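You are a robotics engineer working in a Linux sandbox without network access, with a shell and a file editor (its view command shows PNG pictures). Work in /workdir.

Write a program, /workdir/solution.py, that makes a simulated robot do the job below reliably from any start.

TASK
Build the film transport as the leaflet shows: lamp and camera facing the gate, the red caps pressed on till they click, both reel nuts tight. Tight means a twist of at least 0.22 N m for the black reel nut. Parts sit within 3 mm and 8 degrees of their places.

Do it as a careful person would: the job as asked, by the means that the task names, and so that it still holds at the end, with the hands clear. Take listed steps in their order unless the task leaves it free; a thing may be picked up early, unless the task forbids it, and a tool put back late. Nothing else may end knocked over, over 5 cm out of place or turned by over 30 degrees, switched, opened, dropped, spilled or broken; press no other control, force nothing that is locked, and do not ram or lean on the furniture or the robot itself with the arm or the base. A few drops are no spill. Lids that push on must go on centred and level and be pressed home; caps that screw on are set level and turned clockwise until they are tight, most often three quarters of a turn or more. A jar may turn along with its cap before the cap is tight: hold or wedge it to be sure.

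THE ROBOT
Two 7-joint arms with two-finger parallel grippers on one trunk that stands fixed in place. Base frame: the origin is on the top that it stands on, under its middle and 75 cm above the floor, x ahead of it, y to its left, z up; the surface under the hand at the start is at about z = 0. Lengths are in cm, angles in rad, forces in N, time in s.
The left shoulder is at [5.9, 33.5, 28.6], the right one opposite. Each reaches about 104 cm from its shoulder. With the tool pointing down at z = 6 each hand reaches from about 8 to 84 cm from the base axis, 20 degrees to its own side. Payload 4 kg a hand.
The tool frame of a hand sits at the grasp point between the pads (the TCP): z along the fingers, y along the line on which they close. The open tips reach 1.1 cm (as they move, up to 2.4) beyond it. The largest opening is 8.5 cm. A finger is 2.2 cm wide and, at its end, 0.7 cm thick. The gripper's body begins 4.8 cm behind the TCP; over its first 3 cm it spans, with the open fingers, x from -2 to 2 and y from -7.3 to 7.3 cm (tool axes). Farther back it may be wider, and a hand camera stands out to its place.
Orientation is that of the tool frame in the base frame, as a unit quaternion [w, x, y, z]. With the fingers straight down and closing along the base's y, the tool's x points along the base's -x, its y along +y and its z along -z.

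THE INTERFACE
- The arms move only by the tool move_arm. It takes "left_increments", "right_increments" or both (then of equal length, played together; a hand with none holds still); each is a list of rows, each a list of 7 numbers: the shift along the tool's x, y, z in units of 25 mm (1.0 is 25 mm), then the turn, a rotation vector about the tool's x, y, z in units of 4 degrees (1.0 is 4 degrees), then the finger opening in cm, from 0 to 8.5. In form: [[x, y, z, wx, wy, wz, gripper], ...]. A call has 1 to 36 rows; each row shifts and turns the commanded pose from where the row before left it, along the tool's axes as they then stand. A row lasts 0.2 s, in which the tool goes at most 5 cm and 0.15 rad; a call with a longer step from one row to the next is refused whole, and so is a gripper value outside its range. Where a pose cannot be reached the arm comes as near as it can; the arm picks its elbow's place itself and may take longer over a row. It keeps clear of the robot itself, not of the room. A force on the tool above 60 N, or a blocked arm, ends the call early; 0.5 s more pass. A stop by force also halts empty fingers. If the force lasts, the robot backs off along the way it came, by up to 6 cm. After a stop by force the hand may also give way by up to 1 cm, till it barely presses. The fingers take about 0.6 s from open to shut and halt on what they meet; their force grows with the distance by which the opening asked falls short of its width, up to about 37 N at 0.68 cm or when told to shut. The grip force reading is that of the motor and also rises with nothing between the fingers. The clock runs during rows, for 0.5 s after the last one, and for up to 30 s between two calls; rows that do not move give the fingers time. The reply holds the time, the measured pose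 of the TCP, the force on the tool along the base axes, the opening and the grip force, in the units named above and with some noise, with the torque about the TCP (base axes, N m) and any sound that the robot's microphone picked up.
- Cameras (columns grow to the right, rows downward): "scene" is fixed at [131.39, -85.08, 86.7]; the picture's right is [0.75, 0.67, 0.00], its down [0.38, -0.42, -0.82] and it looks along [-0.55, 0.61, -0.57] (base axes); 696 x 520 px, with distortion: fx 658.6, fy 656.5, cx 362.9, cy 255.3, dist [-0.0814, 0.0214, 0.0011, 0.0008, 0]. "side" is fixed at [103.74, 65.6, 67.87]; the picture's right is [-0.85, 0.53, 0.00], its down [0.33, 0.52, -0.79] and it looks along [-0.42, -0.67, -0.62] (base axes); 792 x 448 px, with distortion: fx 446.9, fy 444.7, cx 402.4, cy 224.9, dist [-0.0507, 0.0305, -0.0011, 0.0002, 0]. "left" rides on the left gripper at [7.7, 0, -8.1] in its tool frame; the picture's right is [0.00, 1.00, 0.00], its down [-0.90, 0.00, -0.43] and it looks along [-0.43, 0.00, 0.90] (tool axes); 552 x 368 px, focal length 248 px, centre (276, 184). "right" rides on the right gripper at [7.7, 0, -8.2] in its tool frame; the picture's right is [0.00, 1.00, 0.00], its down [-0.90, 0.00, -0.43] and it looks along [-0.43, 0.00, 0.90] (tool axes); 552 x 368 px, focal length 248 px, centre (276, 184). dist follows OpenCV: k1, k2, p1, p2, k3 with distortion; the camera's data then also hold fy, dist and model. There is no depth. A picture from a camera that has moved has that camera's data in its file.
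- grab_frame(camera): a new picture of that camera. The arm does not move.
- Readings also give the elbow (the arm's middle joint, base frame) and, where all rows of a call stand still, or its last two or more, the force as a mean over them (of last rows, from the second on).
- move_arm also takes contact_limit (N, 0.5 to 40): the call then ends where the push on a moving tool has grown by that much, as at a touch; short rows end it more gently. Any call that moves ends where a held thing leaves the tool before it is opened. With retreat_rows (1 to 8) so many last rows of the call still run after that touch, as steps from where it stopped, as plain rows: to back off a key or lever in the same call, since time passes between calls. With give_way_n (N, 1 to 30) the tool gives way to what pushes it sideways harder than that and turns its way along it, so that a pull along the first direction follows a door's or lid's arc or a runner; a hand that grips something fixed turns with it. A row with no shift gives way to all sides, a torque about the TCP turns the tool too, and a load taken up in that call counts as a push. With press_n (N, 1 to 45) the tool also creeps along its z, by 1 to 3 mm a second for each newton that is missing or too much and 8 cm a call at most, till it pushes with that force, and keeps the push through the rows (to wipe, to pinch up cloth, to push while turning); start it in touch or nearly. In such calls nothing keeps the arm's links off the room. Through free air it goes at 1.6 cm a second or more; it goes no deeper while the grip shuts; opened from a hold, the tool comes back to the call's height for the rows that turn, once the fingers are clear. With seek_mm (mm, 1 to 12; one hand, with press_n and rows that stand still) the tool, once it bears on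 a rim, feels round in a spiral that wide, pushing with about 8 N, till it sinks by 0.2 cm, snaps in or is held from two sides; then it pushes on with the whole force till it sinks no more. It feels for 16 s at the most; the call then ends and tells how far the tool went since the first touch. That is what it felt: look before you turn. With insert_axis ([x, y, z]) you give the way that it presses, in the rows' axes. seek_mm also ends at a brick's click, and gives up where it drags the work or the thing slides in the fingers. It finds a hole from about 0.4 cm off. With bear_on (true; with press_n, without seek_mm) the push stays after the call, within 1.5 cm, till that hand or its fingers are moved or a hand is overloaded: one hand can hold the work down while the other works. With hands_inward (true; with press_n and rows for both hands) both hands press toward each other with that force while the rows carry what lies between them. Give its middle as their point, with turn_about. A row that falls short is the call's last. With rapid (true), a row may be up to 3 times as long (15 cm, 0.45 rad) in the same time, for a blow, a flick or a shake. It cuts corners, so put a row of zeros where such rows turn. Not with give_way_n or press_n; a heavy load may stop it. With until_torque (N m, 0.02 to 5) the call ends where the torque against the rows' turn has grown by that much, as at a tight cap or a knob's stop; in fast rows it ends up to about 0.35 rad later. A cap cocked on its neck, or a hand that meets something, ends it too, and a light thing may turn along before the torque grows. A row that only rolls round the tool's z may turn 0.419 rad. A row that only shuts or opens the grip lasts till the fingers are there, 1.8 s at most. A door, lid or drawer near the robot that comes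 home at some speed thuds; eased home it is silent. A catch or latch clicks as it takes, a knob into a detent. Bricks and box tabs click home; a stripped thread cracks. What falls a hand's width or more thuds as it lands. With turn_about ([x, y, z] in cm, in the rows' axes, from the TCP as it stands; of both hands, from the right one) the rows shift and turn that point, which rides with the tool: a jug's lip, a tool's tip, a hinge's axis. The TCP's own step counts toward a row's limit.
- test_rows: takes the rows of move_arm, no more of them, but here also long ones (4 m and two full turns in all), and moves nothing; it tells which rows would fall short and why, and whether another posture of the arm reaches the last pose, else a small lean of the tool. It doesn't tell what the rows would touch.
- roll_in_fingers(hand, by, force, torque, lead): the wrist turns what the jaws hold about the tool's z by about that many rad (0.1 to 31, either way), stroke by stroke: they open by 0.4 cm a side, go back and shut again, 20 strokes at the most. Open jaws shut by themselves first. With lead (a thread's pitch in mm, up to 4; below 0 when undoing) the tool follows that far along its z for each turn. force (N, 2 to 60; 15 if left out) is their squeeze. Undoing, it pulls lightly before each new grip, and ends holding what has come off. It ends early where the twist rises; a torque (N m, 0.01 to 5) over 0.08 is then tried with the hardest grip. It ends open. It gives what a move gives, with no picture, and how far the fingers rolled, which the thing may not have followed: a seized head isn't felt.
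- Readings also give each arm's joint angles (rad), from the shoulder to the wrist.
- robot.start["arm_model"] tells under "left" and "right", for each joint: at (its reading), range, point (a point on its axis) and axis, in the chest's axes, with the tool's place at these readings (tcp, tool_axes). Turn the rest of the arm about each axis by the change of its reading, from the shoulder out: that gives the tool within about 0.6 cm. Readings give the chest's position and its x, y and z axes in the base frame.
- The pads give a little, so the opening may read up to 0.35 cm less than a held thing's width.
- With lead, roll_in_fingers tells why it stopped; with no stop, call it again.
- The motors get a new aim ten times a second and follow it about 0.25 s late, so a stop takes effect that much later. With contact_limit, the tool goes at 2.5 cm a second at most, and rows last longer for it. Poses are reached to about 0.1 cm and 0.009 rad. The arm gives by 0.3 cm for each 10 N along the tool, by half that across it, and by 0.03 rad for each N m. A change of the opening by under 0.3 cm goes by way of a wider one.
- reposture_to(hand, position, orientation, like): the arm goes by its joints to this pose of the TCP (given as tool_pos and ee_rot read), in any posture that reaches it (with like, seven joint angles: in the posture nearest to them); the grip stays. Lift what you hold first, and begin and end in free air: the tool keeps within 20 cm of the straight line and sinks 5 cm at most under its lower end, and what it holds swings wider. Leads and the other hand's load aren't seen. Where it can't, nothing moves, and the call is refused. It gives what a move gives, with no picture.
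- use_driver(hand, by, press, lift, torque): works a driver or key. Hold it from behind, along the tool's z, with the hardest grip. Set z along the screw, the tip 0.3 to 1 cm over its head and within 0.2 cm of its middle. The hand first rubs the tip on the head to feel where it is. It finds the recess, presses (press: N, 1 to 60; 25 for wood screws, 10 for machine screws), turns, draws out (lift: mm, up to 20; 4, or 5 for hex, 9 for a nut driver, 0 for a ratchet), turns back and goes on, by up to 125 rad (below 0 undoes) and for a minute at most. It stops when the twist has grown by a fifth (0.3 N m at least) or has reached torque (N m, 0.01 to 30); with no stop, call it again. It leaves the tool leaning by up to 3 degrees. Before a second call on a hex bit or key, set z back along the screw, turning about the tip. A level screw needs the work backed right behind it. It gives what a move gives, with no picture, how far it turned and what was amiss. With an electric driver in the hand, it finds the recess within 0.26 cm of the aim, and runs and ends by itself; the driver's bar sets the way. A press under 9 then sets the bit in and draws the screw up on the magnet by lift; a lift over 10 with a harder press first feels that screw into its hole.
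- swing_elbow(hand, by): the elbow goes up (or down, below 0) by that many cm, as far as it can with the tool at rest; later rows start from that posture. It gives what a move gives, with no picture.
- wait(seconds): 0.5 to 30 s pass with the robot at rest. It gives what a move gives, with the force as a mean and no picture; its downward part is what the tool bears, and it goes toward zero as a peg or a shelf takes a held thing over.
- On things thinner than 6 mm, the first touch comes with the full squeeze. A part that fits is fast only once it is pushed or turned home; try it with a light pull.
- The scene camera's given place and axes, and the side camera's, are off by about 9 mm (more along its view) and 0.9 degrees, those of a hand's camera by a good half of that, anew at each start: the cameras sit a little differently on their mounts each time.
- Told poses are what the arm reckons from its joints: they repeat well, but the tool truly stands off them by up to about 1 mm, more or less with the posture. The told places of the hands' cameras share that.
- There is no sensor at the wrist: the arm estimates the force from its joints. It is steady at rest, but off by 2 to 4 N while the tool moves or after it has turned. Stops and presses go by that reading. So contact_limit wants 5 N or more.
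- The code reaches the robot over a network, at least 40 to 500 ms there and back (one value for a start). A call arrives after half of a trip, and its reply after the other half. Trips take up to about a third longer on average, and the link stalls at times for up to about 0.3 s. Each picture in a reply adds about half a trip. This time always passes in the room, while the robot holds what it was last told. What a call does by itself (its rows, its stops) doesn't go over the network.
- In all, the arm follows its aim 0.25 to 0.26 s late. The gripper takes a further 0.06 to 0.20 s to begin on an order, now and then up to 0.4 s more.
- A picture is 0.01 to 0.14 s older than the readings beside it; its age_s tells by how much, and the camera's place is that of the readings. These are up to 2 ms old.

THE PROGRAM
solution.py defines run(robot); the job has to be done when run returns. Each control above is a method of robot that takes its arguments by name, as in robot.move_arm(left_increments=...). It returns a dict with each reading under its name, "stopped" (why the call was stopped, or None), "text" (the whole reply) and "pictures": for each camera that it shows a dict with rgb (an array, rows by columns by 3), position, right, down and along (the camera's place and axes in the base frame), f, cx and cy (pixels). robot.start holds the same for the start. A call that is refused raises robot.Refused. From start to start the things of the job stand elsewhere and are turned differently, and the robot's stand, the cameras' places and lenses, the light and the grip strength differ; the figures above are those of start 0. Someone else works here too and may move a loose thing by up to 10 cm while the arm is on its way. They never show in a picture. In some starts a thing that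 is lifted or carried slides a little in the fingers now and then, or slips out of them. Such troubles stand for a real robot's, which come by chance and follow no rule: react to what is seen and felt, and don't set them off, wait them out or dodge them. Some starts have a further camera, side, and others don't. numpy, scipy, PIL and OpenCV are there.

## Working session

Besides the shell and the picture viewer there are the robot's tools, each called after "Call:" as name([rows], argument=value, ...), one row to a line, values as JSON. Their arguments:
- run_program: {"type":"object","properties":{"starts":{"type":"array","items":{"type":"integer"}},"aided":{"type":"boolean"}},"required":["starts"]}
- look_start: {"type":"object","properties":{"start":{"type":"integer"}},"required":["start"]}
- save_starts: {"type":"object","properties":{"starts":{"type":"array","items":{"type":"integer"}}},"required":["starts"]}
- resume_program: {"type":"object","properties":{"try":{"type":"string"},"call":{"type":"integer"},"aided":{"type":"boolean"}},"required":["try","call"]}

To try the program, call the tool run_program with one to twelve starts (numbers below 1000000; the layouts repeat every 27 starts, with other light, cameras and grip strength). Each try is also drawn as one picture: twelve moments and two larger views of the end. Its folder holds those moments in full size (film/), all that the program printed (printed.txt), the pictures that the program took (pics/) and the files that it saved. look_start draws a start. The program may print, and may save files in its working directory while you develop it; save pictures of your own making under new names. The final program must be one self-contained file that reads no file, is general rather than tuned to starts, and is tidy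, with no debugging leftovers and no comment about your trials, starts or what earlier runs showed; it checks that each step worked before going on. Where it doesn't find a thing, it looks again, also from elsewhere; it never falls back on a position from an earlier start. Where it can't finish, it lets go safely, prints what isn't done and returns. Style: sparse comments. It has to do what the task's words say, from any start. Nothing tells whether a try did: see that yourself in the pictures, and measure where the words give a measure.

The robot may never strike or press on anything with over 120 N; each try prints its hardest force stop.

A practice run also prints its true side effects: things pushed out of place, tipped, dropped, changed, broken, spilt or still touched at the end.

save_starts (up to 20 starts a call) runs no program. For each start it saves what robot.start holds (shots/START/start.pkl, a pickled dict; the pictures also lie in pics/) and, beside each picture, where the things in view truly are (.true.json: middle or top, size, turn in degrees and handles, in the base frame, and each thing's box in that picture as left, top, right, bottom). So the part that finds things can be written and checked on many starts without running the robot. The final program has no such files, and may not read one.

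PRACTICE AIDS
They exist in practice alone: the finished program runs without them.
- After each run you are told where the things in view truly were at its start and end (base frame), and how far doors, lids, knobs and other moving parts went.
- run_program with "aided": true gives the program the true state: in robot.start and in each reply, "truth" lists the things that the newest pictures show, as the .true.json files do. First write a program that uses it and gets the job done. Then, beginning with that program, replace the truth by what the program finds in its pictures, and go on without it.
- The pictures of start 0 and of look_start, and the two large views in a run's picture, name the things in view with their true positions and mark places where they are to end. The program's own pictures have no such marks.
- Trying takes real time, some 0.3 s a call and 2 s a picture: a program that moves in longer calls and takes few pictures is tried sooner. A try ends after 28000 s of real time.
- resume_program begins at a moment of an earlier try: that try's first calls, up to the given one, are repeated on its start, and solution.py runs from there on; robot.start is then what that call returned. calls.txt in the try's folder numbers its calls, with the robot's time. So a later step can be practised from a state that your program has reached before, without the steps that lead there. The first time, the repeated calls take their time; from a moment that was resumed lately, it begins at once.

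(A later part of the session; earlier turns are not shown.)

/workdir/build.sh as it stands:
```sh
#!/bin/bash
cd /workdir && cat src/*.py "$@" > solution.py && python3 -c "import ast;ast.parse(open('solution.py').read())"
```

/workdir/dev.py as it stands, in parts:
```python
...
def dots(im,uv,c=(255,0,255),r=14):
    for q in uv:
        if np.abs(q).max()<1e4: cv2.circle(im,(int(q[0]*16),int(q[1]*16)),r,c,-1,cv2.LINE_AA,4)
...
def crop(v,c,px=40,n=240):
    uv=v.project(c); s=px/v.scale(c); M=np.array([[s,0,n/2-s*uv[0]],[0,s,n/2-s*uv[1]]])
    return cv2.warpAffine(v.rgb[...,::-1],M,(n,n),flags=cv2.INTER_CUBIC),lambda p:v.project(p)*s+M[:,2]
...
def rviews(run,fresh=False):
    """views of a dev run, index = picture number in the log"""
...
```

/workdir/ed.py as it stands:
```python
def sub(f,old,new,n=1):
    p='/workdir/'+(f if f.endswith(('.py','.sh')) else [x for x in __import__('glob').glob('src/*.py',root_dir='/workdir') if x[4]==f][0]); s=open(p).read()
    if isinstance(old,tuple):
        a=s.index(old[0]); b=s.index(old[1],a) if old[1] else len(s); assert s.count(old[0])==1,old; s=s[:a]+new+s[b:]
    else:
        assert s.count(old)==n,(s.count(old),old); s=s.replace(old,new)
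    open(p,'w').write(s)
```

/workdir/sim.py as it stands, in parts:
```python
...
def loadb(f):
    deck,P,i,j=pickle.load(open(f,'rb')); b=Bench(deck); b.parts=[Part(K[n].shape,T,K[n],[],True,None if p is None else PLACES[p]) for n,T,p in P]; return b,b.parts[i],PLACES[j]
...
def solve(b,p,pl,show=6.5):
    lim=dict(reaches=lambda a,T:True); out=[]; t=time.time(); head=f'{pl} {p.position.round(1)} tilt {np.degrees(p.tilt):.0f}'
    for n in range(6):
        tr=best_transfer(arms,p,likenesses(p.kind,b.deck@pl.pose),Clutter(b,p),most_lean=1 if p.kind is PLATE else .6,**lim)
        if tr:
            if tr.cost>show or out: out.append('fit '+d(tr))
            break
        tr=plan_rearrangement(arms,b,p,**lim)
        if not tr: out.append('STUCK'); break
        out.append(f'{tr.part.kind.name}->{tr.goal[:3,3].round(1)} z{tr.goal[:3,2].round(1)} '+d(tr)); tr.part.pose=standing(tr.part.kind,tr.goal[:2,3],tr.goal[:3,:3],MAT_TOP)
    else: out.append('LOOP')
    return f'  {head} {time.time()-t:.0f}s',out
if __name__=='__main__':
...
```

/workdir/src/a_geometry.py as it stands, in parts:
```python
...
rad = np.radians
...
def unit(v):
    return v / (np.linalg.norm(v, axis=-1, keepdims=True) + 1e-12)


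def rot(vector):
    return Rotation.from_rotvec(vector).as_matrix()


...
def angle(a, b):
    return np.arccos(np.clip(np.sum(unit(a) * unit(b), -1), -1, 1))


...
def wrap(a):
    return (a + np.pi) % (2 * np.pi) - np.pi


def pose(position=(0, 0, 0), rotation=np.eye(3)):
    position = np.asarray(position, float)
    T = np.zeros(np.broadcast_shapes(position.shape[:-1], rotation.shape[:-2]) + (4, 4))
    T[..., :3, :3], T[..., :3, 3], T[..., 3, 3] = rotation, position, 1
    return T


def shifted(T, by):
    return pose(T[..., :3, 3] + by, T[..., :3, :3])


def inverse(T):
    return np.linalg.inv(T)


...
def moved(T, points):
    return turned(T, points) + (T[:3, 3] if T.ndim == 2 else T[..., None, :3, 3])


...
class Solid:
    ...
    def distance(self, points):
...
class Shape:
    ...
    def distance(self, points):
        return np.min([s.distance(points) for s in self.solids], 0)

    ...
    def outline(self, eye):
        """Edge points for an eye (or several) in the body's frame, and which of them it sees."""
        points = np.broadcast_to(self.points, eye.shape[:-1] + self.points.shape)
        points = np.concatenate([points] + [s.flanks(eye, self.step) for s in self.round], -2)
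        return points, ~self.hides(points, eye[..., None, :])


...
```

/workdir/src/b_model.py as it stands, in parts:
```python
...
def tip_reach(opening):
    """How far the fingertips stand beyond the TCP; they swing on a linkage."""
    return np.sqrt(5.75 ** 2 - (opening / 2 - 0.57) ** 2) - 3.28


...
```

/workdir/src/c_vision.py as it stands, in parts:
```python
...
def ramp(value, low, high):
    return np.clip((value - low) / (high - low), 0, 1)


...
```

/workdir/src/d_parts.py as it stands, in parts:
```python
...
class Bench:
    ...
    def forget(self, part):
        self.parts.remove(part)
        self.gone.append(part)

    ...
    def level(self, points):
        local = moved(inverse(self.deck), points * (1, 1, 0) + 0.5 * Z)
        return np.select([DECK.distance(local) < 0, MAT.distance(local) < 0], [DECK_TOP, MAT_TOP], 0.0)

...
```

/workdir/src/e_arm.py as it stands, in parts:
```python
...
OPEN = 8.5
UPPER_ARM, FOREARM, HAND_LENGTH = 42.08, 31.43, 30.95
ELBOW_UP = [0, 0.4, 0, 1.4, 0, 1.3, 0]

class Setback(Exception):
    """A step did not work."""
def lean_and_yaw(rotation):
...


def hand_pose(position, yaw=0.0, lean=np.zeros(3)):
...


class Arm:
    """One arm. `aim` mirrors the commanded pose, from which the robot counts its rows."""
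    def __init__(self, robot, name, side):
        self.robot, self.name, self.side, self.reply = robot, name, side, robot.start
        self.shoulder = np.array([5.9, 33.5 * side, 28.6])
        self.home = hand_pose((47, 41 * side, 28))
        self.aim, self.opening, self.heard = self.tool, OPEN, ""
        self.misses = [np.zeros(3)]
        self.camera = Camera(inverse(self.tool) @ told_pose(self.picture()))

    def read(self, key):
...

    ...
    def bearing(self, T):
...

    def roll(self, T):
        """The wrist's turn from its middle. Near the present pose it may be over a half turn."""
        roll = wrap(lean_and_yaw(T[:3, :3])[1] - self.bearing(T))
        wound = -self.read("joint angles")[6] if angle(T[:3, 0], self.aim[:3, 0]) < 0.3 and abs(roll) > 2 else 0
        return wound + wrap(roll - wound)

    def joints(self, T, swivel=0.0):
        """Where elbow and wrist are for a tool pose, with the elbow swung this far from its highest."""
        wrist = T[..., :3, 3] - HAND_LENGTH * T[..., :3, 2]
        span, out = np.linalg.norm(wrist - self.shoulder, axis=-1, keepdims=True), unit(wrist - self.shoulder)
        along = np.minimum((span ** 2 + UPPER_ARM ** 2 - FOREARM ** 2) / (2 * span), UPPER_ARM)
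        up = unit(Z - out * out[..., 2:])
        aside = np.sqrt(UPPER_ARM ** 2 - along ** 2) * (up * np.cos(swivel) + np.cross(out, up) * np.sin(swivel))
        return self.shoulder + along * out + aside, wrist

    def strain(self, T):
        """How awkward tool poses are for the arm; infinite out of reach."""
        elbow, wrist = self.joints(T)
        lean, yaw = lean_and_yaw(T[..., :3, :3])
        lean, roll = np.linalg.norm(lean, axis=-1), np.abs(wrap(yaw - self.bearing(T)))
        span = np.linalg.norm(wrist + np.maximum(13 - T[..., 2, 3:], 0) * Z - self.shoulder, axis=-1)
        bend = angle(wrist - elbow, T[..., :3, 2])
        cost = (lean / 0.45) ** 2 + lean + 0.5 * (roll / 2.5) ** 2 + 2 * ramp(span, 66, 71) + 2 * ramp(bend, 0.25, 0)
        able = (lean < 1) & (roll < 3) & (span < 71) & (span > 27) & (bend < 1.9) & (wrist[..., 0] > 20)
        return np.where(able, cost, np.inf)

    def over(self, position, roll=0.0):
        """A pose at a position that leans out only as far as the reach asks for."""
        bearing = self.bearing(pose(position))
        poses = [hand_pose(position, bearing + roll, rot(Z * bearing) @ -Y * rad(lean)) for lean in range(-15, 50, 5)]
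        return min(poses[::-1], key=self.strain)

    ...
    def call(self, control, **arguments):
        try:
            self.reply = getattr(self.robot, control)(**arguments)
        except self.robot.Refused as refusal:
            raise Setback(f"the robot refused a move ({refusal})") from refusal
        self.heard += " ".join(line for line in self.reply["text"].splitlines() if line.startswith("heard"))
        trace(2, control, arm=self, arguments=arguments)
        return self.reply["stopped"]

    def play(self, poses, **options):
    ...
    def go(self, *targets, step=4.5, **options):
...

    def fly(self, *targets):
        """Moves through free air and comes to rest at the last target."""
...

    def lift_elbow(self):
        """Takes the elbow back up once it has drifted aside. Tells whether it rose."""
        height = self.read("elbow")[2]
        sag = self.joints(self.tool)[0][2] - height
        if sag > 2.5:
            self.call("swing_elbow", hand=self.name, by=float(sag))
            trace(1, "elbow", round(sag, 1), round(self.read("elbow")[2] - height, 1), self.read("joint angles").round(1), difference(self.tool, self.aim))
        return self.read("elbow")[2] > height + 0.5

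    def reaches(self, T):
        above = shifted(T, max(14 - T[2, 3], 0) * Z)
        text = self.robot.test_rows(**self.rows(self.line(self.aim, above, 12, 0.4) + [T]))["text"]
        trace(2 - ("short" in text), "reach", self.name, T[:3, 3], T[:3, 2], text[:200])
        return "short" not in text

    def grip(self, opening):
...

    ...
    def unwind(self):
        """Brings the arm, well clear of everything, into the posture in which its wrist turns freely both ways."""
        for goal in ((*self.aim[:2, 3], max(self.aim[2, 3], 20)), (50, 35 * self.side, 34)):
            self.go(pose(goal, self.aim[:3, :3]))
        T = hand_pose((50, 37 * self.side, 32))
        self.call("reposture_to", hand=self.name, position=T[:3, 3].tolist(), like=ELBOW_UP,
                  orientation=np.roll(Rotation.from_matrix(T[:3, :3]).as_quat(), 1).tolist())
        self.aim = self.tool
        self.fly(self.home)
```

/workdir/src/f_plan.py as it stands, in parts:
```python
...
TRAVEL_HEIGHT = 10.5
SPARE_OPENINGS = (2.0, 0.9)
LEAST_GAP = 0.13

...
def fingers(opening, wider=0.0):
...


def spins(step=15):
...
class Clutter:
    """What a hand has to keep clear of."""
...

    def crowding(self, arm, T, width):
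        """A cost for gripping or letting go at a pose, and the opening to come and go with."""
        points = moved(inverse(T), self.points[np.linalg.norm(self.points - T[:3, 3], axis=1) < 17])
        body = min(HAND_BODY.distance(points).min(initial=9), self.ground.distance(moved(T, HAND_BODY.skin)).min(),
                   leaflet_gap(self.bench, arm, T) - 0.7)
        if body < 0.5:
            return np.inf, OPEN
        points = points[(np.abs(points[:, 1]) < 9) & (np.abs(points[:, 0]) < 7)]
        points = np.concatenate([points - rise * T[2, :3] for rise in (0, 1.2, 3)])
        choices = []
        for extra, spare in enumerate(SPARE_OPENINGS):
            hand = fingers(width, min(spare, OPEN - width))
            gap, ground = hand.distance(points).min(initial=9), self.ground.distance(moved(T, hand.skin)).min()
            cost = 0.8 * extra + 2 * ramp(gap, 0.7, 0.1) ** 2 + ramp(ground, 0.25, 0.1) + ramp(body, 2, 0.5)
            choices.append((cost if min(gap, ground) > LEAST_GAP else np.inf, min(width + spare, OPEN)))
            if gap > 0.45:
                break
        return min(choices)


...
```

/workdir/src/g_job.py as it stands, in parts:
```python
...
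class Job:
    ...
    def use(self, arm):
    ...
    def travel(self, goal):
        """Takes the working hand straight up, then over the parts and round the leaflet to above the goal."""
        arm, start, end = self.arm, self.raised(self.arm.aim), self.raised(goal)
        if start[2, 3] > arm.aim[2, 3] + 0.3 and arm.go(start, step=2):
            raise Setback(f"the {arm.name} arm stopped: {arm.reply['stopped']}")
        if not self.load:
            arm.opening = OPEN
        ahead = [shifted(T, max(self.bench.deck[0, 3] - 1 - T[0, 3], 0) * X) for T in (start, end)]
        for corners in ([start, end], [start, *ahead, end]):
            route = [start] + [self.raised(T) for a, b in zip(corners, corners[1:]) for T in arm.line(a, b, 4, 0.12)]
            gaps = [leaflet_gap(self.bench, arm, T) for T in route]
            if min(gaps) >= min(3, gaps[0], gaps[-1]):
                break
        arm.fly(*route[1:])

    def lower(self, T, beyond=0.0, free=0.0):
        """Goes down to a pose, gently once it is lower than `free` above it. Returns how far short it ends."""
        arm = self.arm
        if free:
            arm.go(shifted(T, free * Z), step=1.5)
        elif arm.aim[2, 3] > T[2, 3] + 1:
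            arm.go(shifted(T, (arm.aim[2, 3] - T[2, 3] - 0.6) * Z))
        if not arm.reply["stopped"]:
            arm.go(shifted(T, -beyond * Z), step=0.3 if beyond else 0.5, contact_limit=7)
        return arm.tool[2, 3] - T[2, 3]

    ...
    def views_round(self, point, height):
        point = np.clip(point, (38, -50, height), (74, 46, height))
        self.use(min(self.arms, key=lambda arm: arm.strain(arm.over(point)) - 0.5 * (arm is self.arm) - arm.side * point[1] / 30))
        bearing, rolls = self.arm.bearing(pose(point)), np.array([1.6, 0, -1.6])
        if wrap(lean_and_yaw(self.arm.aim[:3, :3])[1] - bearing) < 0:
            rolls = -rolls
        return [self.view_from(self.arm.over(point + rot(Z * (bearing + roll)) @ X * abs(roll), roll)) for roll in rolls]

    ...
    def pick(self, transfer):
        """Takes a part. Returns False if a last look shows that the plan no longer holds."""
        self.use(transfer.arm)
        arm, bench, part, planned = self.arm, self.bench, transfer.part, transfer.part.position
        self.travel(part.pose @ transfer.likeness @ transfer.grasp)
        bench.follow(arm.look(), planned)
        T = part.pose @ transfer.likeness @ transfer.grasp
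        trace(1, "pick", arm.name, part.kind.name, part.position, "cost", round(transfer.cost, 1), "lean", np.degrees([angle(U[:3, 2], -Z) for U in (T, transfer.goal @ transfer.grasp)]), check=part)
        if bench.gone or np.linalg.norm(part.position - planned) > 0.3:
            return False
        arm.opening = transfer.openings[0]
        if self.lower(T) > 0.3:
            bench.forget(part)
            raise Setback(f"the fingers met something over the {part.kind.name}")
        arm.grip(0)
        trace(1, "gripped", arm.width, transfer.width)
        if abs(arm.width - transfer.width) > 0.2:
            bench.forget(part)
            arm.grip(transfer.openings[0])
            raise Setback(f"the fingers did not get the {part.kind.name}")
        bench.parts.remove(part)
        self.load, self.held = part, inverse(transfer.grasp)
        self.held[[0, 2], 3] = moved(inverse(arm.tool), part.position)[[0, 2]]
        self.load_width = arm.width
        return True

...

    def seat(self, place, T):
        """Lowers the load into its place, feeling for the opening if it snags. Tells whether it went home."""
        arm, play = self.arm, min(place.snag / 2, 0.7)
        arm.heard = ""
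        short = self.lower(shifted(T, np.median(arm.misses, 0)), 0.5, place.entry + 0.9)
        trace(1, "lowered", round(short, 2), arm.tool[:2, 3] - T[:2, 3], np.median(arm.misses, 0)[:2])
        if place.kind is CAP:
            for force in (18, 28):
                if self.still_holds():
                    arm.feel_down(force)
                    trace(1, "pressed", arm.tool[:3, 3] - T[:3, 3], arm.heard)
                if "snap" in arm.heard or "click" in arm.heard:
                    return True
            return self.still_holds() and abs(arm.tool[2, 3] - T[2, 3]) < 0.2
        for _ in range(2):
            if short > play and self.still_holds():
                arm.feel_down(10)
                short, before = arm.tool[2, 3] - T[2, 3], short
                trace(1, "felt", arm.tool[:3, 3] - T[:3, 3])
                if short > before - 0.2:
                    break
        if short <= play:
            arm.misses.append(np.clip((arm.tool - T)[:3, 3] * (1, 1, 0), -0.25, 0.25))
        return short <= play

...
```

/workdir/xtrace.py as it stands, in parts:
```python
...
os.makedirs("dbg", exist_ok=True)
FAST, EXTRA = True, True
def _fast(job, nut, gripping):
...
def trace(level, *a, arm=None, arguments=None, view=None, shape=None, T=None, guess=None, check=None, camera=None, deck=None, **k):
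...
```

```bash
cd /workdir && cat > p.py <<'E'
from ed import sub
sub('e',('    def roll(self, T):','    def joints(self'),'''    def roll(self, T):
        return wrap(lean_and_yaw(T[..., :3, :3])[1] - self.bearing(T))

''')
sub('e',('    def strain(self, T):','    def over(self'),'''    def posture(self, T):
        """The joint angles for tool poses, with the elbow up and the forearm twisted least."""
        elbow, wrist = self.joints(T)
        upper, fore, hinge = elbow - self.shoulder, unit(wrist - elbow), unit(np.cross(Z, wrist - self.shoulder))
        R = np.stack([np.cross(hinge, fore), hinge, fore], -2) @ T[..., :3, :3]
        way = np.sign(R[..., 0, 2])
        pan, twist, turn = self.side * np.arctan2([hinge[..., 0], way * R[..., 1, 2], -way * R[..., 2, 1]],
                                                  [hinge[..., 1], way * R[..., 0, 2], way * R[..., 2, 0]])
        return np.stack([pan, angle(upper, Z), 0 * pan, angle(upper, fore), twist, way * angle(R[..., 2], Z), turn], -1)

    def strain(self, T):
        """How awkward tool poses are for the arm; infinite out of reach."""
        T = shifted(T, np.maximum(13 - T[..., 2, 3:], 0) * Z)
        wrist, lean = self.joints(T)[1], angle(T[..., :3, 2], -Z)
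        span, (twist, bend, turn) = np.linalg.norm(wrist - self.shoulder, axis=-1), self.posture(T).T[4:]
        cost = (lean / 0.45) ** 2 + lean + 0.5 * (turn / 2.5) ** 2 + 2 * ramp(span, 66, 71)
        cost += ramp(np.abs(bend), 0.25, 0) + ramp(bend * np.cos(twist), 0.35, LEAST_BEND)
        able = (lean < 1) & (np.abs(turn) < 2.95) & (span < 71) & (span > 27) & (bend < 1.95) & (wrist[..., 0] > 20)
        return np.where(able, cost, np.inf)

''')
sub('e','ELBOW_UP = [0, 0.4, 0, 1.4, 0, 1.3, 0]','LEAST_BEND = 0.2')
sub('e','self.aim, self.opening, self.heard = self.tool, OPEN, ""','self.aim, self.opening, self.heard, self.stopped = self.tool, OPEN, "", None')
sub('e','''        return self.reply["stopped"]
''','''        self.stopped = self.reply["stopped"] or ("out of reach" if "out of reach" in self.reply["text"] else None)
        return self.stopped
''')
sub('e',('    def lift_elbow(self):','        """Takes the elbow'),'''    def reposture(self, T):
        quaternion = np.roll(Rotation.from_matrix(T[:3, :3]).as_quat(), 1)
        self.call("reposture_to", hand=self.name, position=T[:3, 3].tolist(), orientation=quaternion.tolist(),
                  like=self.posture(T).tolist())
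        self.aim = self.tool

    def follow(self, route):
        """Flies along a route. Where the wrist would flip over or run out of turn, the arm goes by its joints, higher up."""
        angles = np.r_[[self.read("joint angles")], self.posture(np.array(route))]
        jumps, bends = np.abs(np.diff(angles, axis=0)).max(1), angles[1:, 5] * np.cos(angles[1:, 4])
        rough = np.flatnonzero((jumps > 1.3) | (bends < LEAST_BEND))
        if len(rough) and len(route) > 3:
            first, last = max(rough[0] - 1, 0), min(rough[-1] + 2, len(route) - 1)
            trace(1, "hop", first, last, len(route), angles[0].round(1), angles[1].round(1), angles[-1].round(1))
            self.fly(*route[1:first], shifted(route[first], 5 * Z))
            for T in route[last:first:-8][::-1]:
                self.reposture(shifted(T, 5 * Z))
            route = route[last - 1:]
        self.fly(*route[1:])

    def lift_elbow(self):
''')
sub('e','return "short" not in text','return "short" not in text or "another posture of the arm reaches" in text')
sub('e',('        T = hand_pose((50, 37 * self.side, 32))','        self.fly(self.home)'),'''        self.reposture(hand_pose((50, 37 * self.side, 32)))
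''')
sub('g','arm.fly(*route[1:])','arm.follow(route)')
sub('g',"{arm.reply['stopped']}","{arm.stopped}")
sub('g','if not arm.reply["stopped"]:','if not arm.stopped:')
sub('g','if wrap(lean_and_yaw(self.arm.aim[:3, :3])[1] - bearing) < 0:','if self.arm.roll(self.arm.aim) < 0:')
E
python3 p.py && ./build.sh xtrace.py && cat > t12.py <<'E'
from sim import *
V,cams,decks=rviews('012_start11')
b,p,pl=loadb('runs/012_start11/dbg/bench030.pkl')
print(b.deck[:3,3],p.pose.round(2)); 
for q in b.parts:
    if np.linalg.norm(q.position-p.position)<12: print(q.kind.name,q.position,np.degrees(q.tilt).round())
ims=[]
for i in (28,29,30):
    v=V[i]; im,f=crop(v,p.position,22,420)
    for q in b.parts:
        pp,vis=q.shape.outline(moved(inverse(q.pose),v.eye)); dots(im,f(moved(q.pose,pp[vis])))
    ims.append(im)
cv2.imwrite('v/a.png',np.hstack(ims))
print(solve(b,p,pl))
E
python3 t12.py
```

```text
[56.959 -3.074  0.   ] [[-0.67  0.13 -0.73 69.97]
 [-0.75 -0.12  0.66 13.34]
 [ 0.    0.98  0.17  1.57]
 [ 0.    0.    0.    1.  ]]
red cap [77.209 15.269  0.9  ] 90.0
brass spacer [68.523 21.556  1.6  ] 0.0
plate rack [71.679 17.037  1.85 ] 0.0
pressure plate [69.97  13.342  1.574] 80.0
('  pressure plate [70.  13.3  1.6] tilt 80 2s', ['STUCK'])
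```

View /workdir/v/a.png

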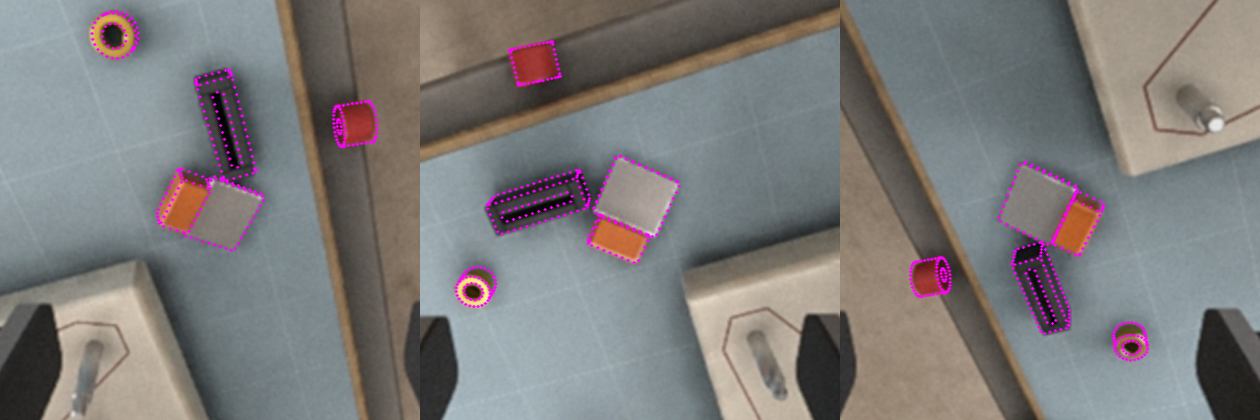

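```bash
cd /workdir && cat > p.py <<'E'
from ed import sub
s=open('src/f_plan.py').read().rstrip('\n')+'''


def plan_nudge(arms, bench, part, variety):
    """An arm, a pose for its shut fingers and the shift with which they push a part into the open, or None."""
    clutter, bodies, skin = Clutter(bench, part), bench.bodies(part), moved(part.pose, part.shape.skin)
    centre = np.r_[moved(part.pose, part.shape.solids[0].centre)[:2], skin[:, 2].min() + 0.25 + tip_reach(0)]
    best, least = None, np.inf
    for yaw, aside in itertools.product(rad(np.arange(0, 360, 15)), (0, -0.7, 0.7)):
        across, way, _ = rot(Z * yaw).T
        start = hand_pose(centre + aside * across, yaw)
        while fingers(0.0).distance(moved(inverse(start), skin)).min() < 0.25:
            start = shifted(start, -0.1 * way)
        gaps = [min(body.distance(skin + 0.3 * Z + length * way).min() for body in bodies) for length in range(6)]
        for length, arm, T in itertools.product((2, 3, 5), arms, start @ spins(180)):
            beyond = part.position + (length + 0.6 * part.shape.size) * way
            if min(gaps[:length + 1]) < min(gaps[0], 0.2) - 0.05 or bench.level(beyond) != bench.level(part.position):
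                continue
            cost = 6 * ramp(gaps[length], 2.5, 0) + length / 4 + abs(aside) + arm.strain(T) + np.random.uniform(0, variety)
            for shift in range(length + 1):
                if cost < least:
                    cost += clutter.crowding(arm, shifted(T, shift * way), 0.0, (0.0,))[0] / 2
            if cost < least:
                best, least = (arm, T, (length + 0.25) * way), cost
    return best


'''
open('src/f_plan.py','w').write(s)
sub('f','SPARE_OPENINGS = (2.0, 0.9)\n','')
sub('f','def crowding(self, arm, T, width):','def crowding(self, arm, T, width, spares=(2.0, 0.9)):')
sub('f','enumerate(SPARE_OPENINGS)','enumerate(spares)')
sub('g','''            bench.forget(part)
            raise Setback(f"the {part.kind.name} cannot be gripped where it lies")
''','''            return self.nudge(part, variety)
''')
sub('g','    def seat(self, place, T):','''    def nudge(self, part, variety):
        """Pushes a part that cannot be gripped where it lies away from what hems it in."""
        plan = plan_nudge(self.arms, self.bench, part, variety)
        self.bench.forget(part)
        if not plan:
            raise Setback(f"the {part.kind.name} cannot be gripped where it lies")
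        arm, start, shift = plan
        trace(1, "nudge", part.kind.name, start[:3, 3], shift)
        self.use(arm)
        self.travel(start)
        arm.grip(0)
        if self.lower(start) > 0.3 or arm.go(shifted(start, shift), step=0.4, contact_limit=8):
            raise Setback(f"the fingers met something beside the {part.kind.name}")
        arm.go(shifted(arm.aim, -0.5 * unit(shift)))
        part.pose = shifted(part.pose, shift)

    def seat(self, place, T):''')
sub('sim.py','''        if not tr: out.append('STUCK'); break''','''        if not tr:
            nd=plan_nudge(arms,b,p,0)
            if nd: out.append(f'nudge {nd[0].name} {nd[1][:3,3]} {nd[2]}'); p.pose=shifted(p.pose,nd[2]-.25*unit(nd[2])); continue
            out.append('STUCK'); break''')
E
python3 p.py && ./build.sh xtrace.py && cat > t12.py <<'E'
from sim import *
b,p,pl=loadb('runs/012_start11/dbg/bench030.pkl')
h,o=solve(b,p,pl); print(h,*o,sep='\n')
E
python3 t12.py; ls benches
```

```text
  pressure plate [70.  13.3  1.6] tilt 80 6s
nudge left [67.661 16.496  3.792] [ 2.625 -4.547  0.   ]
pressure plate->[59.5 25.9  1.6] z[-0.6 -0.8  0.2] l cost 9.0 lean 12 roll -22 span 63 | lean 13 roll 60 span 50 w 2.38
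fit l cost 10.4 lean 50 roll 61 span 46 | lean 30 roll -145 span 53 w 2.38
1.pkl
12.pkl
25.pkl
3.pkl
4.pkl
5.pkl
6.pkl
```

```bash
cd /workdir && sed -i 's/^FAST, EXTRA = True, True/FAST, EXTRA = False, False/' xtrace.py && ./build.sh xtrace.py
```

```text
(no output)
```

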